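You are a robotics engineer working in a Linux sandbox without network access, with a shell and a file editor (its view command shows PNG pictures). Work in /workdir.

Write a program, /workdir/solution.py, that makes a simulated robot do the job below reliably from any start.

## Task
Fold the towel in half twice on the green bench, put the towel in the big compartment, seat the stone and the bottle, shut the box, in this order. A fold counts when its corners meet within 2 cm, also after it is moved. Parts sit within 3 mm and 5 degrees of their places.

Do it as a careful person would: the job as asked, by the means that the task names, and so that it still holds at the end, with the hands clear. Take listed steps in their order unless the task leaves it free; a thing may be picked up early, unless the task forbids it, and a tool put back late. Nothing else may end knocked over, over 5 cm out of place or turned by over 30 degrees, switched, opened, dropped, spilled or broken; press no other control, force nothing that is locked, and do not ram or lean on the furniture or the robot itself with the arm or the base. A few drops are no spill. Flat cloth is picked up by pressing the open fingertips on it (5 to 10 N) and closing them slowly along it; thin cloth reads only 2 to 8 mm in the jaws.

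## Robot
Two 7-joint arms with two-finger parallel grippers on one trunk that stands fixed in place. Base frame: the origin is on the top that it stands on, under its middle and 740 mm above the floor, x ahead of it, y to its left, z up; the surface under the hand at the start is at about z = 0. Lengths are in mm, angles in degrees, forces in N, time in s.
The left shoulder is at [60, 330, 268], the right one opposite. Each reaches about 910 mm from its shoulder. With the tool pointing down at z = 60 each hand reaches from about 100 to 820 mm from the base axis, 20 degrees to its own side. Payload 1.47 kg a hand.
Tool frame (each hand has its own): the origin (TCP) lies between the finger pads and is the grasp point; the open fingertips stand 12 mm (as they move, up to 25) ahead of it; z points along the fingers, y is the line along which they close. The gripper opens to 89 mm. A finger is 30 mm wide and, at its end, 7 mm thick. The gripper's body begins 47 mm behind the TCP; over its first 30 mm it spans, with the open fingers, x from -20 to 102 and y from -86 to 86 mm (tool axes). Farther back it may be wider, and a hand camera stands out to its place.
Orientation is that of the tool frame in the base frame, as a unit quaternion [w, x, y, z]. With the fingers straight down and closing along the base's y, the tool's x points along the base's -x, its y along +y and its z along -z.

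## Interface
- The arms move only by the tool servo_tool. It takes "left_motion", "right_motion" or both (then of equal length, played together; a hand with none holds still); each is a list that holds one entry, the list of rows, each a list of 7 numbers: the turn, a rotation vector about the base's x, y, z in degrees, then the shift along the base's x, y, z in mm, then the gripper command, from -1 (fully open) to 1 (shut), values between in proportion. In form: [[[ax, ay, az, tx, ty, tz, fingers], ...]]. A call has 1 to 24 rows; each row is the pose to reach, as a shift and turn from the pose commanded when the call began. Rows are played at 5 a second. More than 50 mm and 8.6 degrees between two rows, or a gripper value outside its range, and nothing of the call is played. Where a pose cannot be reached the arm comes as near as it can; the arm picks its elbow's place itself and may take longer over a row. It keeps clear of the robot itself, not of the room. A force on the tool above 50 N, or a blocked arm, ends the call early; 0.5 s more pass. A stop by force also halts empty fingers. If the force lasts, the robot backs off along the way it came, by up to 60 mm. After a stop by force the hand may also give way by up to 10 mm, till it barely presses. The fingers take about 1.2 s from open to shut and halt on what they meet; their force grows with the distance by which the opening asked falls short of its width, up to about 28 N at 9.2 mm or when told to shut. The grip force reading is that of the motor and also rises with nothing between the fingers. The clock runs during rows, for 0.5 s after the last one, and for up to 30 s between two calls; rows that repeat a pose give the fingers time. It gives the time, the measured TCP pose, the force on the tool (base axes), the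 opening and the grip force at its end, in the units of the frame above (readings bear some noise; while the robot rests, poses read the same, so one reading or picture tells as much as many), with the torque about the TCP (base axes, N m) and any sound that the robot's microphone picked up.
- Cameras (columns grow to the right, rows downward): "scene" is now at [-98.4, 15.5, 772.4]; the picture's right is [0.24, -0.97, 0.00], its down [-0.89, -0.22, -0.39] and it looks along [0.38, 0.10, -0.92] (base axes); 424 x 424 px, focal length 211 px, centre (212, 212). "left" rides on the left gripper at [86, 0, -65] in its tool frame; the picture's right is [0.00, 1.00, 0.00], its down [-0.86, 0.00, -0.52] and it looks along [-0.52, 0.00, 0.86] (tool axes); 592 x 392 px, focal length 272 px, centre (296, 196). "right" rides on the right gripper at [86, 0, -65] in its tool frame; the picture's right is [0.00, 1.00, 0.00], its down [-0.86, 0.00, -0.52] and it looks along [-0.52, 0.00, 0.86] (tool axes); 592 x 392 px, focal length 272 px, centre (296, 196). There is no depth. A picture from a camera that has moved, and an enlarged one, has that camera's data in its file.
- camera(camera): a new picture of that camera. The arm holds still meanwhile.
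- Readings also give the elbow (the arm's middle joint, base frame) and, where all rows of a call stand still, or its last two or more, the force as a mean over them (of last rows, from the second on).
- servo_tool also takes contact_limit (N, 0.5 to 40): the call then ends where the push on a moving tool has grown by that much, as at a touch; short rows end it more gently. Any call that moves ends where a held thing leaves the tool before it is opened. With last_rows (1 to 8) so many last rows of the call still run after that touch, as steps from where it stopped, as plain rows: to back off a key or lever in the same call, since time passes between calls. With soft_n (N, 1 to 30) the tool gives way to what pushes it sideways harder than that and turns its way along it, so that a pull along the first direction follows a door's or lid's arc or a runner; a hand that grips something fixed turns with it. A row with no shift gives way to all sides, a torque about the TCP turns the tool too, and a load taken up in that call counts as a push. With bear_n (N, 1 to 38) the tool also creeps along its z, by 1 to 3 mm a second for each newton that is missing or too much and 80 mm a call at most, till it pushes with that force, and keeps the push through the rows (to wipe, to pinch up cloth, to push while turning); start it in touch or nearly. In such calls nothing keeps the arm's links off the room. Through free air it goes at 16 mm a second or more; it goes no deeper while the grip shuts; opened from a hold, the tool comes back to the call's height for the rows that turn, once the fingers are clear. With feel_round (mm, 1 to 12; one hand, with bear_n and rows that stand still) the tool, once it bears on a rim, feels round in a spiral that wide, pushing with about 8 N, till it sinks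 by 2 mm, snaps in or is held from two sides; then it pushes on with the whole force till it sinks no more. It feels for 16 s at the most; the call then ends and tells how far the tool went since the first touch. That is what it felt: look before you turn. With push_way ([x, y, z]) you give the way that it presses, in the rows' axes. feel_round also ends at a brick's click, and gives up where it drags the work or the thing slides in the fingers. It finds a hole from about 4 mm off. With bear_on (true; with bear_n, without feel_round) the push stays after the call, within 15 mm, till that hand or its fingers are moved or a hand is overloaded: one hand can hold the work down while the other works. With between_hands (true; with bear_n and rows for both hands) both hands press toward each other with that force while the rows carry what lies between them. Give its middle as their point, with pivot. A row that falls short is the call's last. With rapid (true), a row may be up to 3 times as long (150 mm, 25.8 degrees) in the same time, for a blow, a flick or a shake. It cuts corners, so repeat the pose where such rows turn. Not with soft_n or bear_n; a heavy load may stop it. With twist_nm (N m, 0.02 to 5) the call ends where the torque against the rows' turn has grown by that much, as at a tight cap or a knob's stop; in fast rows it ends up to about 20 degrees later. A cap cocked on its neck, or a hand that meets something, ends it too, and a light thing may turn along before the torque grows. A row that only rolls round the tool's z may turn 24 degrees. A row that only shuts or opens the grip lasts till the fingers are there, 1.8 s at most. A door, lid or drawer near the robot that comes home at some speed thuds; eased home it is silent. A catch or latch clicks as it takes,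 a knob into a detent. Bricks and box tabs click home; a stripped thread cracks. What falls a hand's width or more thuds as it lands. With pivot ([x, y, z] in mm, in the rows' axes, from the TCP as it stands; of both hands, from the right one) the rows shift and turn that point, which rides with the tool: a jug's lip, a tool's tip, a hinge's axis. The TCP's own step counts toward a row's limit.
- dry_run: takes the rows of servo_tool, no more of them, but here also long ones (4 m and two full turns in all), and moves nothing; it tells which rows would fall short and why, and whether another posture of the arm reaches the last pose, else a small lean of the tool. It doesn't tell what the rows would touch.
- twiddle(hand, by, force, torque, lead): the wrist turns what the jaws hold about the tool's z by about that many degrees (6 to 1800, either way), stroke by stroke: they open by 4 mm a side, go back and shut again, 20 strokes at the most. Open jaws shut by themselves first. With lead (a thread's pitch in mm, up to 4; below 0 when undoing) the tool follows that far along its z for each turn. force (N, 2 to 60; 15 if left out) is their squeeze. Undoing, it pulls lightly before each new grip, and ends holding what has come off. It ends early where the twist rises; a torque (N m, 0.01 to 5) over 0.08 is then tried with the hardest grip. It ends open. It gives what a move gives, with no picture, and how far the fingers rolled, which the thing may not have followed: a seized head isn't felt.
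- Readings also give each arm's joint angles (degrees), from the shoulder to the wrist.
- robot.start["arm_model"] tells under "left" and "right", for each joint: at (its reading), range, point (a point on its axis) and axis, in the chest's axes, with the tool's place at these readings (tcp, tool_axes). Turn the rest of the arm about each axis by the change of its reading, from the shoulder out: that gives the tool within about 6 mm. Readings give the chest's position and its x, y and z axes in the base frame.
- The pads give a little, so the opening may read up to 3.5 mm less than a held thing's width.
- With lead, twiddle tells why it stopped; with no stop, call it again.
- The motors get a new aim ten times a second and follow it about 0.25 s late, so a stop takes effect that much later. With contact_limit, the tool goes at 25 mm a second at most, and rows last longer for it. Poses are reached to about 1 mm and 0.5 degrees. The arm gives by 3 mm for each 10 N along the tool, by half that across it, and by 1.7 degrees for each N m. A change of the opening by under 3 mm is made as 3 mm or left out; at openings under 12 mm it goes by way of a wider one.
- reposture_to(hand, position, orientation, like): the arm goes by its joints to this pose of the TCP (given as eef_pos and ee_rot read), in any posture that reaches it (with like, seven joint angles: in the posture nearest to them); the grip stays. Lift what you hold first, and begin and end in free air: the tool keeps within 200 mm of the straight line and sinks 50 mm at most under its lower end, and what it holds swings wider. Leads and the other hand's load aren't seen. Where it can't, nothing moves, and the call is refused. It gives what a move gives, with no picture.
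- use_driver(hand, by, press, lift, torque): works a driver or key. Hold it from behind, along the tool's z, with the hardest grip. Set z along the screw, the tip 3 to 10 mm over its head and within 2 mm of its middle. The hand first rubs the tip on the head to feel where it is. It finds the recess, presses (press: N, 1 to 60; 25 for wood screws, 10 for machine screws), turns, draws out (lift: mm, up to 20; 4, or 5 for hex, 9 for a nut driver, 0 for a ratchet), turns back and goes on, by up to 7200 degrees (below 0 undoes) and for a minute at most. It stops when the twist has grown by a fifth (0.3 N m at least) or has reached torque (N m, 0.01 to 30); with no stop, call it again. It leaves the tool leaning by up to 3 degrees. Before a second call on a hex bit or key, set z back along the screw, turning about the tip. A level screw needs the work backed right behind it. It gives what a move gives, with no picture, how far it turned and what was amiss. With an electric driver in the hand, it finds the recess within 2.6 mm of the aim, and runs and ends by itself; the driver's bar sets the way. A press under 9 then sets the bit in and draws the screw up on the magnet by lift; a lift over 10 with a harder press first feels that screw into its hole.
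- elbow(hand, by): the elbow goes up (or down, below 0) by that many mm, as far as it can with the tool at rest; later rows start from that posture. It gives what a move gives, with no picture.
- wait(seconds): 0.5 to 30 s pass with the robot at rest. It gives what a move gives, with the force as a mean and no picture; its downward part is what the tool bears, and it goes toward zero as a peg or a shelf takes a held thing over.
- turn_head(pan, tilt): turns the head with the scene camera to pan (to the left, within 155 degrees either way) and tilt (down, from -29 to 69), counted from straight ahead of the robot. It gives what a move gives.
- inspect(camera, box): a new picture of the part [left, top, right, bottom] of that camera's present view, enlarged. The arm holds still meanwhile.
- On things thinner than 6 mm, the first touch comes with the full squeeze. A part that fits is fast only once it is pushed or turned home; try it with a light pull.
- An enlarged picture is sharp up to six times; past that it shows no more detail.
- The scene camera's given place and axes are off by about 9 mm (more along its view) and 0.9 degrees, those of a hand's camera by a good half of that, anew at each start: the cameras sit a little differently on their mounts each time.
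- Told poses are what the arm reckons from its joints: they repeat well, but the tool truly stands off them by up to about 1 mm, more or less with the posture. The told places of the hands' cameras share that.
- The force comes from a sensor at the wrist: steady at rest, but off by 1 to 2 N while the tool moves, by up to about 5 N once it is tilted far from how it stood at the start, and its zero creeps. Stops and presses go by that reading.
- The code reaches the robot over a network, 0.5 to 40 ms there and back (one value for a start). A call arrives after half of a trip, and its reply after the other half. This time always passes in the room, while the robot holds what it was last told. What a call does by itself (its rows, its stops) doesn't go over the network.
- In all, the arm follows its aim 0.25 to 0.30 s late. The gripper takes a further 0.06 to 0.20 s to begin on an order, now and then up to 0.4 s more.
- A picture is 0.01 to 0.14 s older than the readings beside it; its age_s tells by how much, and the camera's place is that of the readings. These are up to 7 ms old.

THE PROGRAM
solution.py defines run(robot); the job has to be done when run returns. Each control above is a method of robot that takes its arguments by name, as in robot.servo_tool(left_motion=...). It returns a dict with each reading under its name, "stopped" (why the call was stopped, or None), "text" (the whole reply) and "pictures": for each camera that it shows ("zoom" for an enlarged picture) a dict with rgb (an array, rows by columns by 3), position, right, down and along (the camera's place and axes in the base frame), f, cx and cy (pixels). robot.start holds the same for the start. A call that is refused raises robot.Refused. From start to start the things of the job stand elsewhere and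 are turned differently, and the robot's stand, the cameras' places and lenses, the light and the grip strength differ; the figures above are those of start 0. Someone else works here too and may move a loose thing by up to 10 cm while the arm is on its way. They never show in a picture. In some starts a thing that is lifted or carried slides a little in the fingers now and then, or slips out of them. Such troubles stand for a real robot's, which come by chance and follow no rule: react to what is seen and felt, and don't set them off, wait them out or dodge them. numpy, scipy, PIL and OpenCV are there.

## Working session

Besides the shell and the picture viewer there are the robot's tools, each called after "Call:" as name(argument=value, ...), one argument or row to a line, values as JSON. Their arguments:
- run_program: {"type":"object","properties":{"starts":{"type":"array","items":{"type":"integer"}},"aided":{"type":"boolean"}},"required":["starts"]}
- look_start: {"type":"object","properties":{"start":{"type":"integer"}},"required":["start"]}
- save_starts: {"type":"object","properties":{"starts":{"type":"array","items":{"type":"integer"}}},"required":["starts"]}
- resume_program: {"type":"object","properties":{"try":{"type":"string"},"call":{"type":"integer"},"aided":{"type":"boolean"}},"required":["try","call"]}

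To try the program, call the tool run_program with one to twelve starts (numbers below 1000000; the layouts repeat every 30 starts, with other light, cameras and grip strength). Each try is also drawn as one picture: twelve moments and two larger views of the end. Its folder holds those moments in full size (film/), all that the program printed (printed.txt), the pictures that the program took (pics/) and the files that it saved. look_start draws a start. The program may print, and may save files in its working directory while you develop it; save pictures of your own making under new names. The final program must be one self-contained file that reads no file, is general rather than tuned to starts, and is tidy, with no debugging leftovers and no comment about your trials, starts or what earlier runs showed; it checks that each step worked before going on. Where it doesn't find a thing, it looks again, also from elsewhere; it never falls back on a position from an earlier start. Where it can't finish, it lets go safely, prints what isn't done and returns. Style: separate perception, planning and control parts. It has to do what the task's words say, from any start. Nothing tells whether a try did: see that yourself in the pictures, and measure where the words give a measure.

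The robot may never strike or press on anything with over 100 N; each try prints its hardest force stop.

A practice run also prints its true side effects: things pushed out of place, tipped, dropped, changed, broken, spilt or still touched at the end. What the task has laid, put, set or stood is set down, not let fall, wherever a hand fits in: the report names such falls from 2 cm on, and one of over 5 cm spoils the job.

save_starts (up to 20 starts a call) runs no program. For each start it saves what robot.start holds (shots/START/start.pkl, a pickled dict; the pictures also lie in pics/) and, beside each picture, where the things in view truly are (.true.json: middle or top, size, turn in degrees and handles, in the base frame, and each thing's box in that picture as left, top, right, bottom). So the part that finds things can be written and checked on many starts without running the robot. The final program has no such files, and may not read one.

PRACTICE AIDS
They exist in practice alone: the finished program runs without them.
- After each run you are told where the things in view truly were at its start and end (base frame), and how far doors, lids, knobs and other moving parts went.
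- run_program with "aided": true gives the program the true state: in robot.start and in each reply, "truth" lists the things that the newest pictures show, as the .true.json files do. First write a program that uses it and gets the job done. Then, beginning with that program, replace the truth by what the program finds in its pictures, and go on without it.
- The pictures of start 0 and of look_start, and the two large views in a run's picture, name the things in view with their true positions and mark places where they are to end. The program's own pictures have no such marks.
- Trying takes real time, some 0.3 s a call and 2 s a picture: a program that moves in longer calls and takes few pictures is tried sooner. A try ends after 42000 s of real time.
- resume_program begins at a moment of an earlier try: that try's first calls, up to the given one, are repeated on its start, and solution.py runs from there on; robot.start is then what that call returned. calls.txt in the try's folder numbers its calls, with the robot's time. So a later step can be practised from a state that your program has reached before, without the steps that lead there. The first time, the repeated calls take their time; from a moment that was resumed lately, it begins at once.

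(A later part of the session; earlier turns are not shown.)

```bash
cd /workdir; cat > dev/lg2.sh <<'E'
grep -a -v "seen spread\|SLID \|high\|box again\|entered [0-9]\|TOWEL pinch\|TOWEL resting\|TOWEL down\|TOWEL tips\|TOWEL landed\|TOWEL carried" runs/$1/log.txt | sed 's/Jaw(hand=//g; s/lean=//g; s/side=//g; s/np.float64//g; s/array//g; s/\.0,/,/g; s/  */ /g' | cut -c1-${W:-150}
E
sh dev/lg2.sh 225_start423 | grep -v "clamp\|ran \|SPAN"; echo; sh dev/lg2.sh 225_start412 | grep "COURSE\|TROUBLE\|clamp" | head -20
```

```text
[57 79s] TOWEL seen top 60 [[339,-185,1],[356,-121,7],[337,-122,7],[261,-284,1]] 63 189
[57 79s] COURSE shift ('left', -1, 0.0),) 17.92 [[303, -189, 73.0]] [ 350.8 -165. 67.9]
[68 123s] SLIDE 7.5 [ 349.4 -166.9 24.3] [-2.1 -1.2 7.7] 59.2
[83 140s] TOWEL seen top 48 [[385,-165,1],[403,-102,6],[381,-98,7],[304,-261,1]] 66 187
[104 177s] COURSE pinch ('left', -1, 0.0),) 12.44 [[279, -219, 120.0]] [ 418. -242. 195.]
[152 270s] HALVE ('right', -1, 50.0), 'left', 1, 10.0)) [ 418. -242. 195.] 12.61
[164 290s] resting [(([-14.3, 156.5]), 89, (0.98)), (([ -14.5, -144.8]), 91, (0.99))]
[167 292s] resting [(([ -0.7, 151.2]), 89, (0.97)), (([ 1.3, -151.2]), 92, (0.99))]
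[172 301s] TOWEL halved top 7 [[-19,147,1],[-9,-149,1],[-7,-150,3],[-21,150,2]] 4 300
[188 321s] folded? [ 6.7 10.1] 0.99
[188 321s] TOWEL seen halve top 7 [[-19,147,1],[-9,-149,1],[-7,-150,3],[-21,150,2]] 4 300
[188 321s] COURSE shift ('left', 1, 24.0),) 25.76 [[373, -265, -117.0]] [ 324.7 -360.7 -220.1]
[199 346s] SLIDE 7.5 [ 331.4 -353. 27.2] [0.1 2.2 7.4] 57.7
[203 349s] TEXT left hand out of reach, row 1 [-49.7 56.7 -25.8 54.2 -0.8 62.5 67.6] [-55. -30.7 0. 140. 0. 70.8 -0.1]
[215 364s] folded? [ 24.5 -33.7] 0.86
[215 364s] TROUBLE the outline of the towel is not that of the fold
[215 364s] TOWEL seen halve top 27 [[-67,2,1],[39,-161,1],[40,-161,3],[-68,3,2]] 2 196
[236 399s] COURSE spread ('right', 1, 0.0),) 5.25 [[421, -275, 315.0]] [418. -44. 270.]
[264 442s] COURSE pinch ('left', -1, 0.0),) 25.9 [[450, -88, 113.0]] [ 462. -330. 180.]
[311 533s] HALVE ('right', -1, 50.0), 'left', 1, 10.0)) [ 462. -330. 180.] 7.09
[322 552s] resting [(([-20.8, 153.1]), 91, (1.0)), (([ -25.4, -150.1]), 93, (0.94))]
[325 554s] resting [(([ -0. , 151.6]), 91, (1.0)), (([ -0.5, -151.8]), 91, (0.98))]
[330 562s] TOWEL halved top 14 [[-6,-149,1],[1,-146,3],[3,156,2],[2,153,1]] 8 304
[346 584s] folded? [ 6.1 12. ] 0.99
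[346 584s] TOWEL seen halve top 14 [[-6,-149,1],[1,-146,3],[3,156,2],[2,153,1]] 8 304
[346 584s] COURSE shift ('left', 1, 24.0),) 24.05 [[411, -332, -137.0]] [ 338.7 -355.6 -220.1]
[357 608s] SLIDE 7.5 [ 347.3 -349.3 27.4] [2.2 1. 8.4] 58.0
[372 624s] folded? [ 20.8 -19.7] 0.89
[372 624s] TROUBLE the outline of the towel is not that of the fold
[372 624s] TOWEL seen halve top 25 [[16,-155,1],[24,-152,3],[-50,60,2],[-49,57,1]] 8 226
[392 654s] COURSE spread ('right', 1, 0.0),) 5.25 [[453, -299, 315.0]] [418. -44. 270.]
[420 702s] COURSE pinch ('left', -1, 0.0),) 68.16 [[372, -305, 154.0]] [ 462. -352. 180.]
[469 800s] HALVE ('right', -1, 50.0), 'left', 1, 10.0)) [ 462. -352. 180.] 5.96
[481 820s] resting [(([ -1.5, 168. ]), 93, (0.95)), (([ -17. , -134.6]), 91, (0.99))]
[484 822s] resting [(([ -2.1, 151.3]), 93, (0.93)), (([ -0.2, -151.4]), 90, (1.0))]
[489 832s] TOWEL halved top 15 [[7,-150,3],[-3,-150,1],[-1,150,1],[0,152,9]] 10 303
[505 852s] folded? [6.1 9.4] 0.99
[505 852s] TOWEL seen halve top 15 [[7,-150,3],[-3,-150,1],[-1,150,1],[0,152,9]] 10 303
[505 852s] COURSE shift ('left', 1, 24.0),) 23.32 [[398, -368, -138.0]] [ 349.6 -343.7 -220.1]
[516 876s] SLIDE 7.5 [ 358.2 -336.5 27.2] [ 1.8 -0.2 8.4] 57.7
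[531 893s] folded? [ 16.9 -14.5] 0.92
[531 893s] TOWEL seen halve top 26 [[38,-155,3],[30,-159,1],[-53,77,1],[-47,79,8]] 10 250
[531 893s] COURSE shift ('right', -1, 24.0),) 15.7 [[358, -349, -155.0]] [ 382.5 -373. -175.1]
[540 907s] SLIDE 7.5 [ 383.2 -381.3 27.3] [-0.2 2.2 6.7] 58.0
[554 920s] folded? [ 14. -14.] 0.94
[554 920s] TOWEL seen halve top 18 [[58,-157,3],[51,-162,1],[-59,75,1],[-53,79,8]] 9 262
[554 920s] COURSE shift ('right', -1, 0.0),) 11.04 [[433, -369, -215.0]] [ 496.8 -365.2 -220.1]
[556 924s] SCOOP flip -1 'right', -1, 24.0) [[ 564.8 -382.5 -175.1 8. 35. ]] [[ 319.7 -403.5 -175.1 12. 0. ]] [ 5.2 0.4 -0. ] 2.51
[565 935s] SLIDE 7.5 [ 502.3 -365.3 23.3] [-1.5 0. 8. ] 58.3
[570 942s] TOWEL pushed top 15 [[9,-9,-13],[13,0,-18],[301,-19,1],[300,-26,8]] 11 292
[574 954s] TOWEL bitten 2.9 top 29 [[16,-11,29],[13,-5,27],[301,-19,1],[300,-26,8]] 10 289
[585 971s] TOWEL loosed top 43 [[-8,21,4],[-5,14,12],[1,2,1],[2,8,3]] 11 21
[588 977s] FEEL 0.0 0.97
[592 983s] FEEL 0.97 3.7
[594 986s] TOWEL felt top 43 [[0,15,4],[3,8,9],[12,-2,1],[12,4,3]] 10 21
[608 999s] folded? [5.3 7. ] 0.96
[608 999s] TOWEL seen flip top 43 [[8,-21,4],[6,-13,9],[-1,-2,1],[-2,-8,3]] 10 21
[608 999s] COURSE shift ('left', 1, 24.0),) 18.96 [[356, -362, -181.0]] [ 427.7 -289.6 -85.1]
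[619 1024s] SLIDE 7.5 [ 416.8 -292.8 27.5] [-0.8 -2.7 6.9] 58.3
[623 1028s] TEXT left hand out of reach, row 1 [-74.8 51.1 15.3 60.6 12.5 62.5 -76.2] [-55.8 -31. 0.7 140.2 0.4 70.6 -0.6]
[635 1043s] folded? [5.5 3.8] 0.97
[635 1043s] TOWEL seen flip top 36 [[18,-32,4],[13,-21,9],[11,-13,1],[10,-18,3]] 7 21
[635 1043s] COURSE shift ('right', -1, 0.0),) 11.82 [[416, -298, -225.0]] [ 491.7 -305.1 -220.1]
[639 1052s] SCOOP stow -1 'right', 1, 0.0) [[ 560.5 -330.3 -175. 8. 35. ]] [[222.7 84.3 -15.4 16. 0. ]] [5.4 0.5 0.1] 2.78
[648 1065s] SLIDE 7.5 [ 496.2 -304.1 25.4] [-1.9 0.4 7.3] 58.9
[653 1073s] TOWEL pushed top 36 [[21,-3,4],[10,-10,8],[5,-13,-6],[9,-13,3]] 10 22
[657 1084s] TOWEL bitten 5.2 top 36 [[21,-3,16],[14,-11,28],[11,-15,25],[14,-14,24]] 5 18
[667 1108s] TOWEL loosed top 35 [[3,-4,12],[-1,-8,13],[-14,-15,7],[-10,-13,11]] 6 21
[670 1114s] FEEL 20.0 0.9
[674 1121s] FEEL 6.9 3.04
[678 1126s] FEEL 6.9 2.68
[682 1132s] FEEL 6.9 2.59
[684 1134s] TOWEL felt top 35 [[19,2,11],[13,-1,13],[1,-7,7],[5,-6,11]] 7 20
[704 1153s] TOWEL seen stow top 35 [[209,130,11],[203,128,13],[190,124,7],[194,125,11]] 7 20
[704 1153s] COURSE spread ('right', 1, 0.0),) 5.25 [[255, 34, 315.0]] [418. -88. 270.]
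[737 1209s] TOWEL end top 52 [[478,-245,1],[445,-141,1],[341,-219,1],[363,-373,4]] 130 246

[51 64s] COURSE shift ('left', 1, 24.0),) 116.35 [[270, -280, 169.0]] [ 366.4 -375.8 205. ]
[77 122s] COURSE shift ('right', -1, 0.0),) 60.2 [[368, -373, 16.0]] [ 368. -397.3 7. ]
[173 284s] COURSE spread ('right', 1, 0.0),) 107.71 [[381, -462, 149.0]] [ 352. -154. 270.]
[202 335s] COURSE shift ('left', 1, 24.0),) 10.92 [[328, -326, 174.0]] [ 376.4 -373.8 187. ]
[228 378s] COURSE pinch ('left', -1, 0.0),) 30.87 [[406, -196, -54.0]] [ 418. -352. 180.]
[252 434s] clamp right 0.0
[261 453s] clamp right 0.0
[270 473s] clamp right 0.0
[272 476s] TROUBLE the corner of the towel was not caught
[275 483s] TROUBLE there is no room to lay the towel down
[296 521s] COURSE spread ('right', 1, 0.0),) 120.46 [[428, -73, -113.0]] [ 374. -110. -90.]
[325 572s] COURSE shift ('left', -1, 0.0),) 7.84 [[360, -248, 91.0]] [ 383.9 -247.7 115. ]
[351 612s] COURSE shift ('left', -1, 0.0),) 10.04 [[382, -241, 112.0]] [ 381.7 -265.2 115. ]
[377 650s] COURSE shift ('left', -1, 0.0),) 7.87 [[381, -259, 116.0]] [ 381.2 -235.2 115. ]
[403 690s] COURSE shift ('left', -1, 0.0),) 8.97 [[379, -233, 120.0]] [ 402.7 -233.3 115. ]
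[429 729s] COURSE spread ('right', 1, 0.0),) 119.43 [[469, -345, 162.0]] [ 352. -154. 270.]
[458 781s] COURSE shift ('left', -1, 0.0),) 83.06 [[321, -314, 95.0]] [ 344.9 -289.6 115. ]
[484 823s] COURSE pinch ('left', 1, 0.0),) 114.36 [[353, -159, -99.0]] [ 418. -352. 180.]
[508 872s] clamp right 1.9
[532 907s] clamp left 1.9
```

```bash
cd /workdir; cat src/d_towel.py
```

```text
# ======================================================================================
# Perception: the towel
# ======================================================================================

def blurred(image, width):
    return cv2.GaussianBlur(image, (0, 0), float(width))


def grain_of(view, point):
    """The fine pattern that a view shows on things as far away as `point`, with the same contrast all over."""
    pixel = view.pixel_size(point)
    shade = np.log(view.rgb @ np.float32([1.0, 0.6, 0.0]) + 8)
    grain = blurred(shade, 0.7 / pixel) - blurred(shade, 2.5 / pixel)
    return grain / np.sqrt(blurred(grain ** 2, 2.0 / pixel) + 1e-6)


class Relief:
    """The height of what lies on a part of the bench: that at which the grain of several views agrees."""

    LEVELS = np.arange(-6.0, 56.0)

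    def __init__(self, views, grid):
        self.grid = grid
        grains = [grain_of(view, at_height(grid.points.mean((0, 1)), 0.0)) for view in views]
        shown = ([grid.show(view, grain, level) for view, grain in zip(views, grains)] for level in self.LEVELS)
        accord = np.array([np.mean([a * b for a, b in itertools.combinations(sheets, 2)], axis=0) for sheets in shown])
        bare = np.all([grid.show(view, view.material("bench"), 0.0) > 0.99 for view in views], axis=0)
        near, wide = (np.array([blurred(sheet, width / grid.cell) for sheet in accord]) for width in (3.0, 7.0))
        smooth = ndimage.gaussian_filter1d(near + ndimage.maximum_filter1d(wide, 5, axis=0), 0.8, axis=0)
        peak = smooth[1:-1].argmax(0) + 1
        below, best, above = (np.take_along_axis(smooth, peak[None] + step, 0)[0] for step in (-1, 0, 1))
        heights = self.LEVELS[peak] + np.clip((above - below) / np.maximum(4 * best - 2 * below - 2 * above, 1e-6), -1, 1)
        self.heights = ndimage.median_filter(heights, 5) - self._ground(accord, ndimage.binary_erosion(bare, iterations=6))

    def _ground(self, accord, bare):
        """The plane on which the bare bench seems to lie."""
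        offsets = self.grid.points - self.grid.points.mean((0, 1))
        terms, sectors = at_height(offsets / 300, 1.0), heading(offsets) // 30
        patches = [patch for patch in (bare & (sectors == sector) for sector in range(-6, 6)) if patch.sum() > 300]
        profiles = [accord[:13, patch].mean(1) for patch in patches]
        levels = [np.average(self.LEVELS[:13], weights=(profile - 0.6 * profile.max()).clip(1e-9)) for profile in profiles]
        rows = np.reshape([terms[patch].mean(0) for patch in patches], (-1, 3))
        return terms @ least_squares(lambda plane: np.r_[rows @ plane - levels, 0.2 * plane], np.zeros(3), loss="soft_l1", f_scale=0.4).x

    def at(self, points):
        return self.grid.read(self.heights, points)


def crossing(first, second):
    """Where the straight lines through two runs of points meet."""
    (a, u), (b, v) = ((points.mean(0), np.linalg.svd(points - points.mean(0))[2][0]) for points in (first, second))
    return a + u * np.linalg.lstsq(np.stack([u, -v], 1), b - a, rcond=None)[0][0]


@dataclass
class Corner:
    """A corner of the towel's outline; `merit` is near 1 if it is shaped like one of the cloth's own, lying flat."""
    index: int
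    point: np.ndarray
    inward: float
    spread: float
    merit: float

    @property
    def frame(self):
        return np.r_[self.point, self.inward]


class Towel:
    """The towel as some views show it from above. Its outline, at the height `level`, runs anticlockwise with a point every millimetre."""

    def __init__(self, views, bench, level=1.5, ground="bench"):
        self.views = views
        grid = Grid(bench.centre, np.ptp(bench.corners(), axis=0) / 2, 1.25)
        bare, cover = (np.any([grid.show(view, view.material(name), level) > 0.5 for view in views], axis=0) for name in (ground, "towel"))
        cover = ndimage.binary_opening(cover & ~bare & (bench.distance(grid.points) < -8), iterations=2)
        contours = cv2.findContours(ndimage.binary_dilation(cover).astype(np.uint8), cv2.RETR_EXTERNAL, cv2.CHAIN_APPROX_NONE)[0]
        self.area = max(map(cv2.contourArea, contours), default=0.0) * grid.cell ** 2
        if self.area < 3000:
            raise Trouble("the towel is not in view")
        points = ndimage.gaussian_filter1d(grid.place(max(contours, key=cv2.contourArea)[::-1, 0]), 1.5, axis=0, mode="wrap")
        lengths = np.r_[0, np.cumsum(norm(np.diff(points, axis=0)))]
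        self.outline = np.stack([np.interp(np.arange(0, lengths[-1]), lengths, values) for values in points.T], -1)
        self.prism = bounding_rect(self.outline, 50.0)
        self.free = grid.read(bare, self.outline - 4 * direction(self.inward(np.arange(len(self.outline)), 4))) > 0.5

    @cached_property
    def relief(self):
        low, high = self.outline.min(0), self.outline.max(0)
        return Relief(self.views[:3], Grid((low + high) / 2, (high - low) / 2 + 40, 1.1))

    def at(self, index):
        return self.outline[np.asarray(index, int) % len(self.outline)]

    def inward(self, index, reach=15):
        return heading(left_of(self.at(index + reach) - self.at(index - reach)))

    def depth_inside(self, point):
        return cv2.pointPolygonTest(self.outline.astype(np.float32), tuple(map(float, point[:2])), True)

    def thinness(self, frame):
        """Near 1 if the cloth round a frame is a single layer on the bench."""
        patch = Rect(frame[:2], frame[2], (22.0, 26.0)).lattice(4)
        return 1 / (1 + (max(np.percentile(self.relief.at(patch), 60) - 2.5, 0.0) / 3.5) ** 2)

    def bend(self, index, reach):
        return wrap(self.inward(index + reach // 2 + 2, reach // 2) - self.inward(index - reach // 2 - 2, reach // 2))

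    def straight_run(self, index, way):
        """How far the outline runs straight from a corner on, forwards (way 1) or backwards (-1)."""
        for length in range(20, 320, 5):
            points = self.at(index + way * np.arange(5, length))
            if np.abs((points - points[0]) @ left_of(unit(points[-1] - points[0]))).max() > 1.5 + length / 50:
                break
        return length - 5

    def smooth_run(self, index, way):
        """How far the outline runs from a corner on before it has a kink, as where an edge dives under a fold."""
        lengths = np.arange(25, 320)
        return int(lengths[(np.abs(self.bend(index + way * lengths, 10)) > 33) | (lengths == 319)][0])

    @cached_property
    def corners(self):
        bends = self.bend(np.arange(len(self.outline)), 16)
        corners = []
        for index in np.flatnonzero((bends > 45) & (bends == ndimage.maximum_filter1d(bends, 31, mode="wrap"))):
            runs = [self.straight_run(index, way) for way in (-1, 1)]
            legs = [self.at(index + way * np.arange(5, min(run, 45))) for way, run in zip((-1, 1), runs)]
            point, ways = crossing(*legs), [unit(leg[-1] - leg[0]) for leg in legs]
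            angle = np.degrees(np.arccos(ways[0] @ ways[1]))
            faults = [(angle - 90) / (14 if angle > 90 else 40), max(norm(point - self.at(index)) - 3, 0) / 6,
                      *(max(1 - run / 50, 0) for run in runs), 3 * (1 - self.free.take(index + np.arange(-30, 31), mode="wrap").mean())]
            corners.append(Corner(index, point, heading(sum(ways)), angle, 1 / (1 + np.square(faults).sum())))
        return sorted(corners, key=lambda corner: -corner.merit)

    def corner_near(self, point, inward, reach, merit):
        """The corner of at least that merit which lies near a point and opens about that way, or None."""
        return next((corner for corner in self.corners if corner.merit > merit
                     and norm(corner.point - point) < reach and abs(wrap(corner.inward - inward)) < 30), None)

    def seen_from(self, frame):
        return Rect(frame[:2], frame[2], (0, 0)).inward(self.outline)

    def aligned(self, frame):
        """The frame, turned so as to lie along and across the outline near it."""
        near = np.flatnonzero(self.free & (norm(self.outline - frame[:2]) < 130))
        return placed(frame, 0.0, 0.0, np.median(np.r_[0.0, wrap(self.inward(near) - frame[2], 90.0)]))

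    def edge(self, frame, lanes):
        """The points, in a frame, at which the cloth begins ahead of it and between two lines to its left."""
        points = self.seen_from(frame)
        facing = np.abs(wrap(self.inward(np.arange(len(points)), 6) - frame[2])) < 50
        chosen = self.free & facing & (points[:, 1] > min(lanes)) & (points[:, 1] < max(lanes))
        if chosen.sum() < 8:
            raise Trouble("an edge of the towel is not where it should be")
        return points[chosen]

    def square_corner(self, guess):
        """The frame at which the outermost edges of the layers would meet; like the `guess`, it faces into the cloth between them."""
        for _ in range(2):
            ahead = [np.percentile(self.edge(placed(guess, 0.0, 0.0, 45 * side), (-5 * side, -65 * side)) @ (1, -0.05 * side), 15) for side in (1, -1)]
            guess = placed(guess, (ahead[0] + ahead[1]) / np.sqrt(2), (ahead[0] - ahead[1]) / np.sqrt(2))
        return guess

    def covers(self, prism):
        return self.depth_inside(prism.centre) > 0

    def overlaps(self, prism):
        return (prism.distance(self.outline) < -10).sum() > 40

    def is_seen_by(self, view):
        """Whether a later view still shows the outline where it was."""
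        shift = 8 * direction(self.inward(np.arange(len(self.outline))))
        inner, outer = (view.project(at_height(self.outline + side * shift, 1.5)) for side in (1, -1))
        towel, bench = view.material("towel"), view.material("bench")
        right, wrong = view.sample(towel, inner) * view.sample(bench, outer), view.sample(bench, inner)
        return right @ self.free + 10 > 0.7 * wrong @ self.free


class HemGauge:
    """Tells from views of a hand's side how deep a hem runs between its nearly shut fingers."""

    def __init__(self, view, tool):
        """Finds the near fingertip, as a grey block with cloth on three sides; `fit` is near 1 if it is clearly seen."""
        pattern = np.ones((49, 18), np.float32)
        pattern[6:43, 6:] = -1
        fits = cv2.matchTemplate(self._cloth(view, tool), pattern / pattern.size, cv2.TM_CCORR)[:, 10:30]
        self.row, self.column = np.add(np.unravel_index(fits.argmax(), fits.shape), (43, 16))
        self.fit = fits.max()

    @staticmethod
    def _cloth(view, tool):
        """The plane between the fingers in millimetres, from ahead of their tips backwards: 1 for cloth, -1 for grey."""
        ahead, aside = np.meshgrid(np.arange(50.0, -45.0, -1), np.arange(-50.0, 45.0))
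        pixels = view.project(tool.outward(np.stack([aside, 0 * aside, ahead], -1)))
        return np.clip(6 * (view.sample(view.colours[..., 0], pixels) - 0.52), -1, 1)

    def depth(self, view, tool):
        """How much of the far finger the cloth hides."""
        strip = self._cloth(view, tool)[self.row + 3:self.row + 12, self.column:].mean(0)
        return float(np.r_[0, np.cumsum(strip)].argmax())
```

```bash
cd /workdir; python3 dev/build.py; cat > dev/st.py <<'E'
from off import *
def state(run, n):
    p=f'{run}/s{int(n):03d}.pkl'; d=pickle.load(open('/workdir/runs/'+p,'rb')); room,things=room_of(p)
    views=[load(f'/workdir/runs/{run}/v{c:03d}.pkl') for c in d['views']]
    return d,room,things,Towel(views,room.bench)
if __name__=='__main__':
    ims=[]
    for n in sys.argv[2:]:
        run=sys.argv[1]
        if ':' in n: s,n=n.split(':'); run=run.split('start')[0]+'start'+s
        d,room,things,t=state(run,n); R=float(os.environ.get('R',240)); g=Grid(t.prism.centre,np.array([R,R]),R/160); v=t.views[3]
        im=np.stack([g.show(v,v.rgb[...,k].astype(np.float32),2.) for k in range(3)],-1); im=np.ascontiguousarray((255*(im.clip(0,255)/255)**.8).astype(np.uint8))
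        px=lambda p:tuple(int(x) for x in np.unravel_index(norm(g.points-p[:2]).argmin(),g.points.shape[:2])[::-1])
        if not os.environ.get('Q'):
            for h in unfolding_holds(t,0):
                if h.stroke.kind=='pinch' and h.cost<175: cv2.putText(im,f'{h.cost:.0f}',px(h.bites[0]),0,.4,(255,255,0))
        if 'towel' in v.truth:
            for k in v.truth['towel']['own_corners']: cv2.circle(im,px(np.array(k)),4,(255,0,255),1)
        cv2.putText(im,n,(4,14),0,.5,(255,255,255)); ims.append(im)
    save(ims,int(os.environ.get('N',4)))
E
cd dev; Q=1 N=4 python3 st.py 225_start423 188 215 346 372 505 531 554 608
```

```text
(no output)
```

View /workdir/dev/m.png

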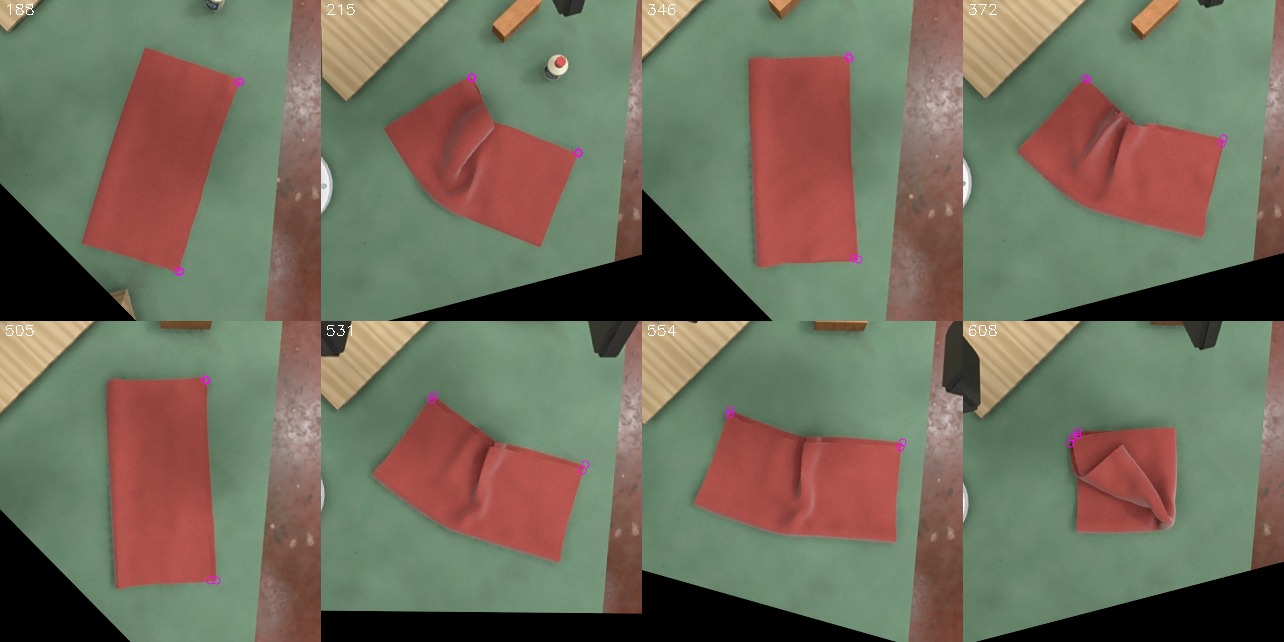

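```bash
cd /workdir/dev; cat > t73.py <<'E'
from st import *
import time
for run,n in (('225_start429',327),('225_start429',405),('225_start412',325),('225_start412',403)):
    d,room,things,t=state(run,n); room.prisms['towel']=t.prism
    pl=StrokePlanner(room,things['box'],d['edges']); loose={k:things[k].prism for k in SEATS if k in things}
    hs=sorted((h for h in unfolding_holds(t,1) if h.stroke.kind=='pinch'),key=lambda h:h.cost)[:3]
    for h in hs:
        print(run,n,round(h.cost),h.stroke.side,h.bites[0].round())
        for st in h.stroke.stances:
            carry,c=pl._taking(Hold(h.stroke,[h.bites[0][None]]),st); carry=[s[:,0] for s in carry]
            if np.isfinite(c[0]):
                j=postures_at(st,carry[0]); m=pl._meeting(h.stroke,*st); hv=pl.halving(m,loose)
                print('   ',st[0],c.round(),'way',round(way_margin(st,j,carry,pl.room)),'meet',m.top,round(m.margin(pl.room)),'halve',hv and hv.station, 'appr',plan_approach(Course(h.stroke,st,None,carry,[],0),room.without(*SEATS)) is not None)
E
time timeout 200 python3 t73.py
```

```text
225_start429 327 1 1 [ 317. -453.   22.]
    Jaw(hand='right', side=1, lean=0.0) [18.] way 17 meet [ 350. -120.  480.] 54 halve None appr True
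    Jaw(hand='right', side=-1, lean=0.0) [18.] way 17 meet [420.   0. 480.] 71 halve None appr True
225_start429 327 39 -1 [ 257. -427.  111.]
225_start429 327 146 -1 [ 418. -398.  208.]
    Jaw(hand='right', side=1, lean=0.0) [2.] way 44 meet [420.   0. 480.] 63 halve None appr True
    Jaw(hand='right', side=-1, lean=0.0) [2.] way 44 meet [420. -60. 480.] 49 halve None appr True
225_start429 405 1 1 [ 400. -411.   44.]
    Jaw(hand='right', side=1, lean=0.0) [3.] way 32 meet [ 350. -120.  480.] 54 halve None appr True
    Jaw(hand='right', side=-1, lean=0.0) [3.] way 32 meet [420.   0. 480.] 71 halve None appr True
225_start429 405 34 -1 [ 333. -410.  135.]
    Jaw(hand='right', side=1, lean=0.0) [20.] way 20 meet [420.   0. 480.] 63 halve None appr True
    Jaw(hand='right', side=-1, lean=0.0) [20.] way 20 meet [420. -60. 480.] 49 halve None appr True
225_start429 405 137 -1 [ 475. -330.  225.]
    Jaw(hand='right', side=1, lean=0.0) [3.] way 29 meet [420.   0. 480.] 63 halve None appr True
    Jaw(hand='right', side=-1, lean=0.0) [3.] way 29 meet [420. -60. 480.] 49 halve None appr True
225_start412 325 2 -1 [ 338. -375.  136.]
225_start412 325 143 -1 [ 439. -180. -110.]
    Jaw(hand='left', side=1, lean=0.0) [2.] way 39 meet [ 385. -120.  480.] 51 halve [ 418. -352.  180.] appr True
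    Jaw(hand='left', side=-1, lean=0.0) [2.] way 39 meet [ 385. -120.  480.] 51 halve [ 418. -352.  180.] appr True
    Jaw(hand='right', side=1, lean=0.0) [2.] way 50 meet [420. 120. 480.] 61 halve None appr True
    Jaw(hand='right', side=-1, lean=0.0) [2.] way 50 meet [ 420. -120.  480.] 23 halve None appr True
225_start412 325 151 1 [ 404. -373.   48.]
    Jaw(hand='right', side=1, lean=0.0) [2.] way 37 meet [385. -60. 480.] 61 halve None appr True
    Jaw(hand='right', side=-1, lean=0.0) [2.] way 37 meet [385. -60. 480.] 61 halve None appr True
225_start412 403 4 -1 [ 415. -361.  165.]
    Jaw(hand='right', side=1, lean=0.0) [2.] way 43 meet [420. 120. 480.] 61 halve None appr True
    Jaw(hand='right', side=-1, lean=0.0) [2.] way 43 meet [ 420. -120.  480.] 23 halve None appr True
225_start412 403 81 1 [ 470. -327.   77.]
    Jaw(hand='right', side=1, lean=0.0) [5.] way 20 meet [385. -60. 480.] 61 halve None appr True
    Jaw(hand='right', side=-1, lean=0.0) [2.] way 72 meet [385. -60. 480.] 61 halve None appr True
225_start412 403 153 -1 [ 433. -136.  -84.]
    Jaw(hand='left', side=1, lean=0.0) [2.] way 55 meet [ 385. -120.  480.] 51 halve [ 418. -352.  180.] appr True
    Jaw(hand='left', side=-1, lean=0.0) [2.] way 55 meet [ 385. -120.  480.] 51 halve [ 418. -352.  180.] appr True
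    Jaw(hand='right', side=1, lean=0.0) [2.] way 64 meet [420. 120. 480.] 61 halve None appr True
    Jaw(hand='right', side=-1, lean=0.0) [3.] way 30 meet [ 420. -120.  480.] 23 halve None appr True
real	1m6.265s
user	1m6.027s
sys	0m0.442s
```

```bash
cd /workdir/dev; cat > lay.py <<'E'
from off import *
def layouts():
    out={}
    for p in sorted(glob.glob('/workdir/runs/19[237]_*/s*.pkl')+glob.glob('/workdir/runs/22*/s*.pkl'),key=lambda p:(p[14:17],-int(p[-7:-4]))):
        out[int(p.split('start')[1].split('/')[0])%30]=p[14:]
    return dict(sorted(out.items()))
def planner_of(p):
    d=pickle.load(open('/workdir/runs/'+p,'rb')); room,things=room_of(p)
    if 'edges' not in d:
        n=d['wall'][1]; back,*ends,front=sorted(room.bench.sides(10.),key=lambda f:f[:,:2].mean(0)@n); d['edges']=np.r_[front,max(ends,key=lambda f:f[0,:2]@-left_of(n))]
    return StrokePlanner(room,things['box'],d['edges']),things
E
cat > t74.py <<'E'
from lay import *
import time
L=layouts(); print(list(L))
for k in map(int,sys.argv[1:]):
    t=time.time(); pl,things=planner_of(L[k]); fr,m,on=pl.frames[HALVE]=pl._free_frames(HALVE); print(k,len(fr),round(time.time()-t))
    for hands in (HANDS,HANDS[::-1]):
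      for holder,lean in (('right',50),('left',50),('left',40),('left',30)):
        st=tuple(Jaw(h,s,lean if h==holder else 10.) for h,s in zip(hands,(-1,1)))
        f,c,_=pl._workable(HALVE,st); print('  ',hands[0],holder,lean,len(f),[(f[i].tolist(),round(c[i])) for i in np.argsort(c)[:2]])
E
time (timeout 100 python3 t74.py 9 & timeout 100 python3 t74.py 22 > /tmp/o2; wait; cat /tmp/o2)
```

```text
[0, 1, 2, 3, 4, 5, 6, 7, 8, 9, 10, 11, 12, 13, 14, 15, 18, 20, 21, 22, 23, 24, 25, 26, 27, 28, 29]
9 868 12
   left right 50 6 [([286.0, -308.0, 15.0], 24), ([286.0, -330.0, 15.0], 24)]
   left left 50 0 []
   left left 40 0 []
   left left 30 1 [([264.0, -286.0, 30.0], 57)]
   right right 50 81 [([418.0, -352.0, 180.0], 3), ([418.0, -374.0, 180.0], 3)]
   right left 50 0 []
   right left 40 3 [([440.0, -286.0, 180.0], 25), ([418.0, -396.0, 165.0], 42)]
   right left 30 25 [([418.0, -374.0, 180.0], 3), ([418.0, -352.0, 180.0], 4)]
[0, 1, 2, 3, 4, 5, 6, 7, 8, 9, 10, 11, 12, 13, 14, 15, 18, 20, 21, 22, 23, 24, 25, 26, 27, 28, 29]
22 460 12
   left right 50 1 [([286.0, -352.0, 0.0], 32)]
   left left 50 0 []
   left left 40 0 []
   left left 30 0 []
   right right 50 57 [([418.0, -352.0, 180.0], 3), ([418.0, -374.0, 180.0], 3)]
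   right left 50 0 []
   right left 40 2 [([440.0, -286.0, 180.0], 24), ([396.0, -396.0, 165.0], 25)]
   right left 30 16 [([418.0, -374.0, 180.0], 3), ([418.0, -352.0, 180.0], 4)]
real	0m14.111s
user	0m27.712s
sys	0m0.194s
```

```bash
cd /workdir/dev; python3 - <<'E'
from ed import sub, between
sub('g_strokes','HOLDER_LEAN, RUNNER_LEAN, BANK, FLAP_SLANT = 50.0, 10.0, 40.0, 23.0','HOLDER_LEANS, RUNNER_LEAN, BANK, FLAP_SLANT = (50.0, 32.0), 10.0, 40.0, 23.0')
sub('g_strokes','''        for hands, facing in ((HANDS, 0.0), (HANDS[::-1], 180.0)):
            stance = tuple(Jaw(hand, side, HOLDER_LEAN if hand == self.holder else RUNNER_LEAN) for hand, side in zip(hands, (-1, 1)))
            state = HALVE.state(np.r_[self.top[:2], facing], 0.0, 400.0)
''','''        for stance in halving_stances(self.runner):
            state = HALVE.state(np.r_[self.top[:2], 180.0 * (stance[0].hand == "right")], 0.0, 400.0)
''')
sub('g_strokes','''def pinching_holds(tip, spread=90.0):''','''def halving_stances(runner):
    return [tuple(Jaw(hand, side, RUNNER_LEAN if hand == runner else lean) for hand, side in zip(hands, (-1, 1)))
            for lean in HOLDER_LEANS for hands in (HANDS, HANDS[::-1])]


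def pinching_holds(tip, spread=90.0):''')
sub('g_strokes','''            self.stations[stroke, stance] = frames, tightness(margins) + onward, first[0] - first[-1]
''','''            wrench = (stroke is HALVE) * (HOLDER_LEANS[0] - max(jaw.lean for jaw in stance))
            self.stations[stroke, stance] = frames, tightness(margins) + onward + 2 * wrench, first[0] - first[-1]
''')
sub('g_strokes','''        laying = 0.0 if stroke.kind == "pinch" else self._workable(stroke, stance)[1].min(initial=np.inf)
        return states, tightness(margin) + laying + 2 * stance[0].lean
''','''        return states, tightness(margin) + self._laying(stroke, *stance) + 2 * stance[0].lean

    def _laying(self, stroke, jaw):
        """The least that it costs to lay the towel down once a jaw has taken it up."""
        if (stroke, jaw) in self.dead_ends:
            return np.inf
        if stroke.kind == "pinch":
            return min(self._workable(HALVE, stance)[1].min(initial=np.inf) for stance in halving_stances(jaw.hand))
        return self._workable(stroke, (jaw,))[1].min(initial=np.inf)
''')
sub('g_strokes','self.frames, self.stations, self.meetings, self.berths = {}, {}, {}, {}','self.frames, self.stations, self.meetings, self.berths, self.dead_ends = {}, {}, {}, {}, set()')
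sub('g_strokes','''            sequel = way_margin(stance, joints, carry, self.room) > 0 and self.halving(meeting, loose)
''','''            sequel = way_margin(stance, joints, carry, self.room) > 0 and self.halving(meeting, loose)
            if sequel is None:
                self.dead_ends.add((hold.stroke, *stance))
''')
sub('i_unfurl','arms.width(hand) < 2.6','arms.width(hand) < 2.35')
E
cd ..; python3 dev/build.py; cd dev; a=$(ls ../runs/225_start414/s*.pkl | sed 's/.*\/s//; s/.pkl//' | head -7 | tail -6 | tr '\n' ' '); b=$(ls ../runs/225_start434/s*.pkl | sed 's/.*\/s/434:/; s/.pkl//' | head -6 | tr '\n' ' '); echo $a $b; time N=4 R=220 python3 st.py 225_start414 $a $b; cd ..;  sh dev/lg2.sh 225_start434 | grep -v "ran \|SPAN\|SLIDE" | head -60
```

```text
084 116 149 207 239 359 434:050 434:127 434:186 434:215 434:244 434:273
[50 68s] TOWEL seen top 58 [[186,-159,1],[185,-228,18],[191,-217,14],[250,-73,1]] 60 169
[96 156s] COURSE spread ('left', -1, 0.0),) 114.55 [[227, -96, 270.0]] [132. -66. 345.]
[153 259s] COURSE spread ('left', -1, 0.0),) 113.28 [[340, -158, 142.0]] [ 528. -110. 180.]
[186 318s] COURSE spread ('right', -1, 0.0),) 124.55 [[525, -88, 225.0]] [528. -88. 165.]
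[215 371s] COURSE spread ('right', 1, 0.0),) 125.77 [[324, 53, -45.0]] [220. 44. -45.]
[244 424s] COURSE spread ('right', -1, 0.0),) 132.35 [[406, -135, 133.0]] [ 506. -154. 150.]
[325 581s] COURSE pinch ('right', -1, 0.0),) 106.38 [[315, 76, 32.0]] [484. -44. 180.]
[346 621s] clamp left 2.0
[371 673s] clamp right 2.0
[371 673s] HALVE ('right', -1, 10.0), 'left', 1, 50.0)) [484. -44. 180.] 13.33
[382 692s] resting [(([-15.3, 150.5]), 90, (1.0)), (([ -13.5, -150.9]), 89, (1.0))]
[385 694s] resting [(([ 0. , 150.8]), 90, (1.0)), (([ 2.2, -150.6]), 91, (0.99))]
[390 703s] TOWEL halved top 15 [[-2,151,1],[-1,-151,3],[0,-158,3],[-1,141,15]] 17 309
[395 711s] TEXT right hand out of reach, row 1 [ 54.8 -30.8 0.2 140. -0. 70.8 0.1] [ 71.5 12.9 -61.7 124.9 27.2 55.5 -97.2]
[406 722s] folded? [ 6.7 11.5] 0.99
[406 722s] TOWEL seen halve top 15 [[-2,151,1],[-1,-151,3],[0,-158,3],[-1,141,15]] 17 309
[406 722s] COURSE shift ('left', -1, 0.0),) 24.28 [[423, 28, -44.0]] [406.8 399.9 -44.5]
[410 730s] SCOOP flip -1 'left', 1, 0.0) [[429.3 461.4 -89.4 8. 46. ]] [[431.8 215.4 -89.4 12. -40. ]] [-0. 0.3 0.1] 2.03
[425 756s] TOWEL pushed top 15 [[311,-4,1],[10,-2,-7],[4,-4,-10],[301,-5,15]] 17 307
[429 767s] TOWEL bitten 2.7 top 31 [[310,-4,1],[11,-5,20],[10,-5,31],[300,-5,15]] 17 302
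[440 788s] TOWEL loosed top 25 [[-1,1,1],[8,4,8],[-2,6,10],[4,0,8]] 9 12
[443 794s] FEEL 0.0 0.97
[447 801s] FEEL 0.97 3.4
[451 806s] FEEL 0.97 3.31
[455 812s] FEEL 0.97 2.74
[457 814s] TOWEL felt top 25 [[1,1,1],[10,4,7],[0,5,8],[6,0,7]] 8 11
[461 818s] TEXT left hand out of reach, row 1 [ 31.4 -3.1 -46. 132.5 -18.7 48.1 -2.3] [-54.8 -30.7 -0.3 139.9 0. 70.9 0.1]
[472 830s] TOWEL seen flip top 25 [[479,177,1],[476,186,7],[475,176,8],[480,182,7]] 8 11
[472 830s] COURSE spread ('right', -1, 0.0),) 4.55 [[356, 206, 270.0]] [352. 198. 240.]
[507 898s] COURSE pinch ('right', -1, 0.0),) 24.69 [[267, -19, 37.0]] [462. 220. 180.]
[529 945s] clamp left 2.0
[555 990s] clamp right 2.0
[555 990s] HALVE ('right', -1, 10.0), 'left', 1, 50.0)) [462. 220. 180.] 6.01
[565 1008s] resting [(([-17.6, 138.7]), 84, (0.94)), (([ -6.2, -160.4]), 99, (0.6))]
[568 1010s] resting [(([ 0.1, 149.4]), 83, (0.97)), (([ 0.8, -149.8]), 98, (0.68))]
[573 1018s] TOWEL halved top 16 [[-11,-154,1],[-5,145,2],[0,146,1],[-2,-156,1]] 9 302
[590 1039s] folded? [ 4.5 11.3] 0.98
[590 1039s] TOWEL seen halve top 16 [[-11,-154,1],[-5,145,2],[0,146,1],[-2,-156,1]] 9 302
[590 1039s] COURSE shift ('left', -1, 0.0),) 11.06 [[403, 302, -134.0]] [ 386.7 399.8 -134.5]
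[592 1042s] SCOOP flip -1 'left', 1, 0.0) [[409.2 460.6 -89.4 8. 46. ]] [[411.9 214.6 -89.4 12. -40. ]] [ 0. -0.3 0.1] 1.59
[606 1068s] TOWEL pushed top 16 [[15,1,-16],[305,3,1],[307,-2,2],[19,-8,-20]] 11 293
[610 1079s] TOWEL bitten 2.7 top 26 [[9,1,19],[305,3,1],[307,-2,2],[6,-10,15]] 12 301
[621 1098s] TOWEL loosed top 27 [[7,-3,9],[0,1,2],[-2,6,2],[14,10,23]] 11 27
[624 1105s] FEEL 0.0 0.79
[628 1111s] FEEL 0.79 4.07
[630 1113s] TOWEL felt top 27 [[7,-1,9],[0,3,2],[-2,9,2],[13,11,19]] 11 23
[634 1117s] TEXT left hand out of reach, row 1 [ 45.5 -7.5 -58.4 134.2 -24.3 49.3 1.2] [-55. -30.8 0.1 140.1 -0.1 70.6 0.2]
[645 1129s] folded? [8.2 4.6] 0.98
[645 1129s] TOWEL seen flip top 27 [[-7,3,9],[0,-1,2],[2,-6,2],[-13,-9,19]] 11 23
[645 1129s] COURSE shift ('right', -1, 0.0),) 36.1 [[390, 254, -223.0]] [ 390.3 254. -134.5]
[673 1174s] folded? [7.2 7.4] 0.98
[673 1174s] TOWEL seen flip top 29 [[-5,0,8],[2,-4,2],[3,-10,2],[-13,-11,20]] 10 24
[673 1174s] COURSE shift ('left', -1, 0.0),) 32.67 [[392, 243, -137.0]] [ 396.8 399.8 -134.5]
[680 1191s] SCOOP stow -1 'left', 1, 0.0) [[427.2 461.4 -89.4 8. 46. ]] [[ 331. -340.7 -37.8 16. 15. ]] [-0. 0.3 0.1] 2.02
[694 1218s] TOWEL pushed top 29 [[0,-9,-6],[6,-3,-11],[11,-1,-8],[8,-17,16]] 10 30
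[698 1229s] TOWEL bitten 4.4 top 35 [[10,-11,35],[8,-2,27],[9,-1,17],[19,-16,34]] 10 25
[714 1264s] TOWEL loosed top 46 [[-18,-11,15],[-17,-5,7],[-9,-2,9],[-1,-18,28]] 10 29
[717 1271s] FEEL 62.0 0.98
[721 1277s] FEEL 6.98 3.4
[725 1283s] FEEL 6.98 3.19
real	0m13.385s
user	0m13.370s
sys	0m0.885s
```

View /workdir/dev/m.png

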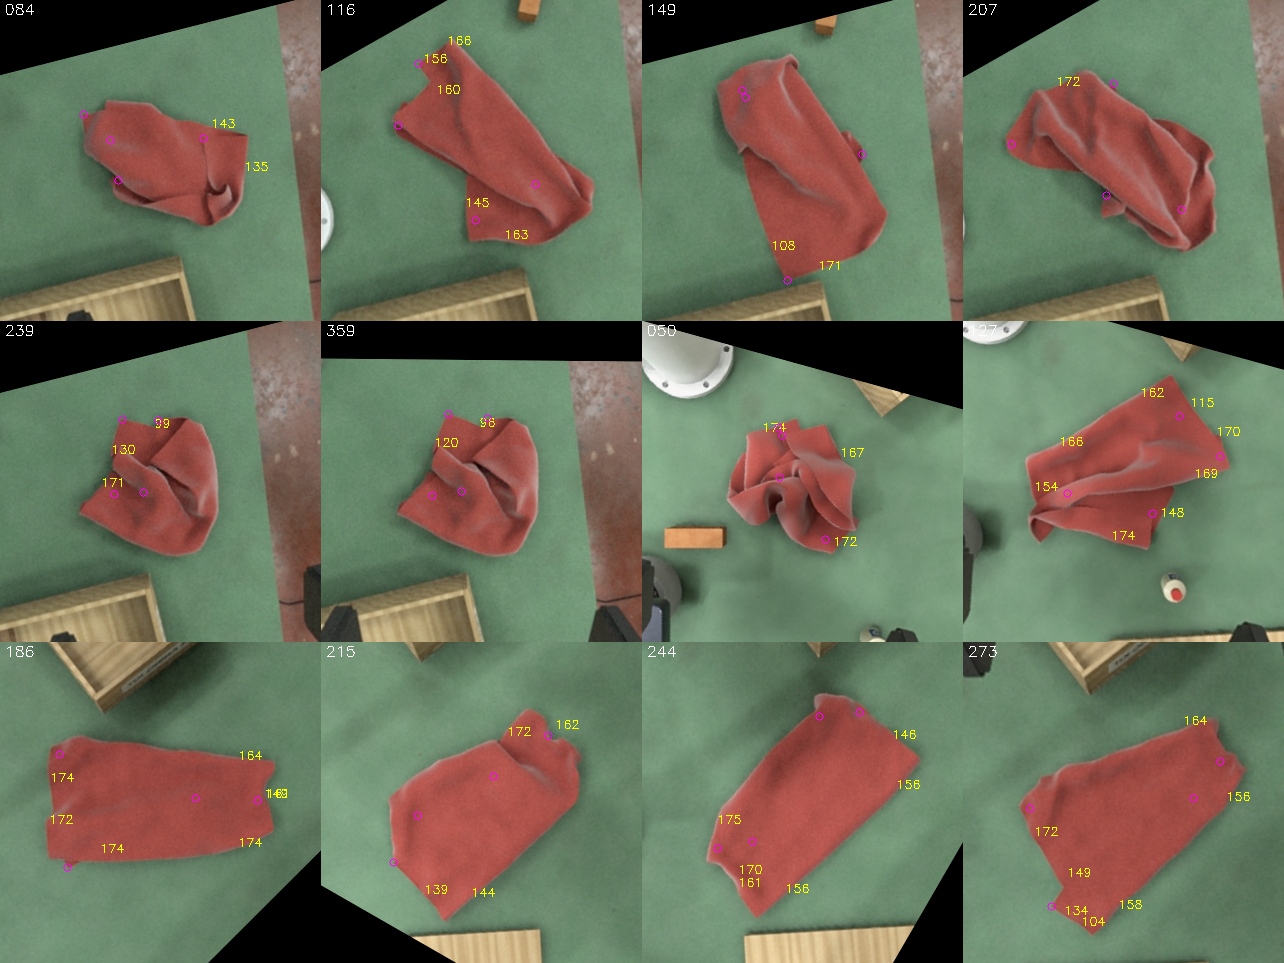

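```bash
cd /workdir; cat > dev/e97.py <<'E'
PEEK = False
def tframe():
    K = KK()[:, :2]; D = norm(K - K[0]); o = np.argsort(D); a, b = K[o[:2]].mean(0), K[o[2:]].mean(0); c = np.array(_S['truth']['towel']['centre'][:2])
    if (c - a) @ left_of(b - a) < 0: a, b = b, a
    return np.r_[c, heading(b - a)], norm(b - a), a, b
def slide_by(f, start, goal, lean):
    pl = f.planner; best = None
    for (jaw,) in SHIFT.stances:
        if lean is not None and jaw.lean != lean: continue
        c = pl._passing((jaw,), [((start + p * (goal - start))[None], 0.0, 0.0, SHIFT.opening) for p in (0, .5, 1)])[0]
        st = [np.r_[x, 0, 0][None] for x in (start, goal)]; course = Course(SHIFT, (jaw,), goal, st[:1], st[1:], c)
        if np.isfinite(c) and (best is None or c < best[0].cost) and way_margin((jaw,), postures_at((jaw,), st[0]), st, pl.room, SHIFT.opening) > 0:
            ap = plan_approach(course, f.place.room.without(*SEATS))
            if ap is not None: best = course, ap
    if not best: return False
    course, ap = best; rub = RUBS['shift']
    try:
        f._arrive(course, ap); f._glide([rub.state(start[None], rub.first, 24.0)], 20.0, settle=2); f._glide([rub.state(start[None], rub.first)], 6.0, contact_limit=6.0)
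        f._slide(course); f.eyes.look(course.stance[0].hand)
    finally: f.let_go()
    return True
def run(robot):
    import os
    global HOLDER_LEANS
    n = int(os.getcwd().split('start')[-1].split('/')[0]); T = lambda: time.time() - _S['t0']
    place = Workplace(robot); packer = Packer(place); place.survey(); out = []; f = Folder(place, packer)
    if n in (423, 453):
        while not (f.stroke is HALVE and f.station is not None) and T() < 700:
            with contextlib.suppress(Trouble): f.make(f.find_holds())
        f.find_holds()
        for name in ('stone', 'bottle'): packer.clear(name, lambda _, p: norm(p - (380., -320.)).min(-1) - 215)
        A, B = np.array([415., -320, 90]), np.array([345., -335, 5])
        for turned, lean, off in ((-45, 24, 45), (0, 24, 0), (90, 0, 45), (90, 24, 45), (0, 0, 45), (45, 24, 0), (90, 0, 0), (0, 0, 0), (-45, 0, 0), (90, 24, 0), (-45, 24, 0), (0, 24, 45)):
            if T() > 1250: break
            fr, span, a, b = tframe(); goal = (B if abs(wrap(fr[2] - A[2])) < abs(wrap(fr[2] - B[2])) else A).copy(); goal[2] = fr[2] + wrap(goal[2] - fr[2]); s = np.sign(goal[2] - fr[2])
            try:
                if not slide_by(f, placed(fr, s * off, 0, -s * turned), placed(goal, s * off, 0, -s * turned), lean): out.append('x'); continue
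                fr2, span2, a, b = tframe(); D = tw('shifted'); out.append(f"{turned}/{lean}/{off}:{goal[2]-fr[2]:.0f}>{wrap(fr2[2]-fr[2]):.0f},{span2:.0f},{D[1]},h{_S['truth']['towel']['top_z']:.0f}@{_S['calls']}")
                if span2 < 285:
                    p = placed(np.r_[b, fr2[2]], -25, 35); slide_by(f, p, placed(p, 305 - span2), None); out.append(f"pull{tframe()[1]:.0f}")
            except Trouble as t: out.append(f'!{t}'[:30])
    elif n in (429, 412, 457):
        HOLDER_LEANS = (32.0,)
        while T() < 1000:
            with contextlib.suppress(Trouble):
                f.station = None; f.make(f.find_holds())
                if f.stroke is HALVE: f.eyes.look('scene'); HIST.append(f"{tw('h')[1]}{'' if f.station is not None else '?'}")
        out = HIST
    else:
        bad = 0
        while T() < 1200:
            try:
                holds = f.find_holds(); K = KK(); t = place.towel
                pin = min((h for h in holds if h.stroke.kind == 'pinch'), key=lambda h: h.cost, default=None)
                cost = pin.cost if pin else 199; tip = placed(pin.bites[0], -PINCH_ROOM) if pin else np.zeros(3)
                bad = bad + 1 if cost > 100 else 0
                out.append(f"{cost:.0f}{'*' if norm(K[:, :2] - tip[:2]).min() < 12 else ''}@{_S['calls']}")
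                if T() > 1130: break
                outw = lambda h: (h.bites[0][:2] - t.prism.centre) @ direction(h.bites[0][2])
                if bad % 2: holds = [replace(h, cost=-outw(h) / 4) for h in plucking_holds(t)]; out.append('F')
                elif bad: holds = [replace(h, cost=outw(h).clip(-40) / 4) for h in plucking_holds(t)]; out.append('I')
                else: holds = [replace(h, cost=norm(h.bites[0][:2] - t.prism.centre) / 4) for h in plucking_holds(t)]; out.append('C')
                f.make(holds)
            except Trouble: out.append('!'); bad -= 1
    print(*out, f"{T():.0f}")
E
python3 dev/build.py; sh dev/b.sh dev/cloth.py dev/e93.py dev/e97.py; python3 dev/chk.py; cd dev; python3 -c "
from off import *
v=load('/workdir/runs/225_start423/v188.pkl'); print(v.truth['towel'])"
```

```text
{'name': 'towel', 'centre': [375.0, -265.0, 2.0], 'corners': [[254.0, -141.0, 2.0], [349.0, -435.0, 2.0], [493.0, -383.0, 2.0], [402.0, -98.0, 1.0]], 'top_z': 7.0, 'own_corners': [[490.0, -381.0, 1.0], [402.0, -98.0, 1.0], [400.0, -98.0, 3.0], [493.0, -383.0, 2.0]], 'lies_open': 0.51}
```

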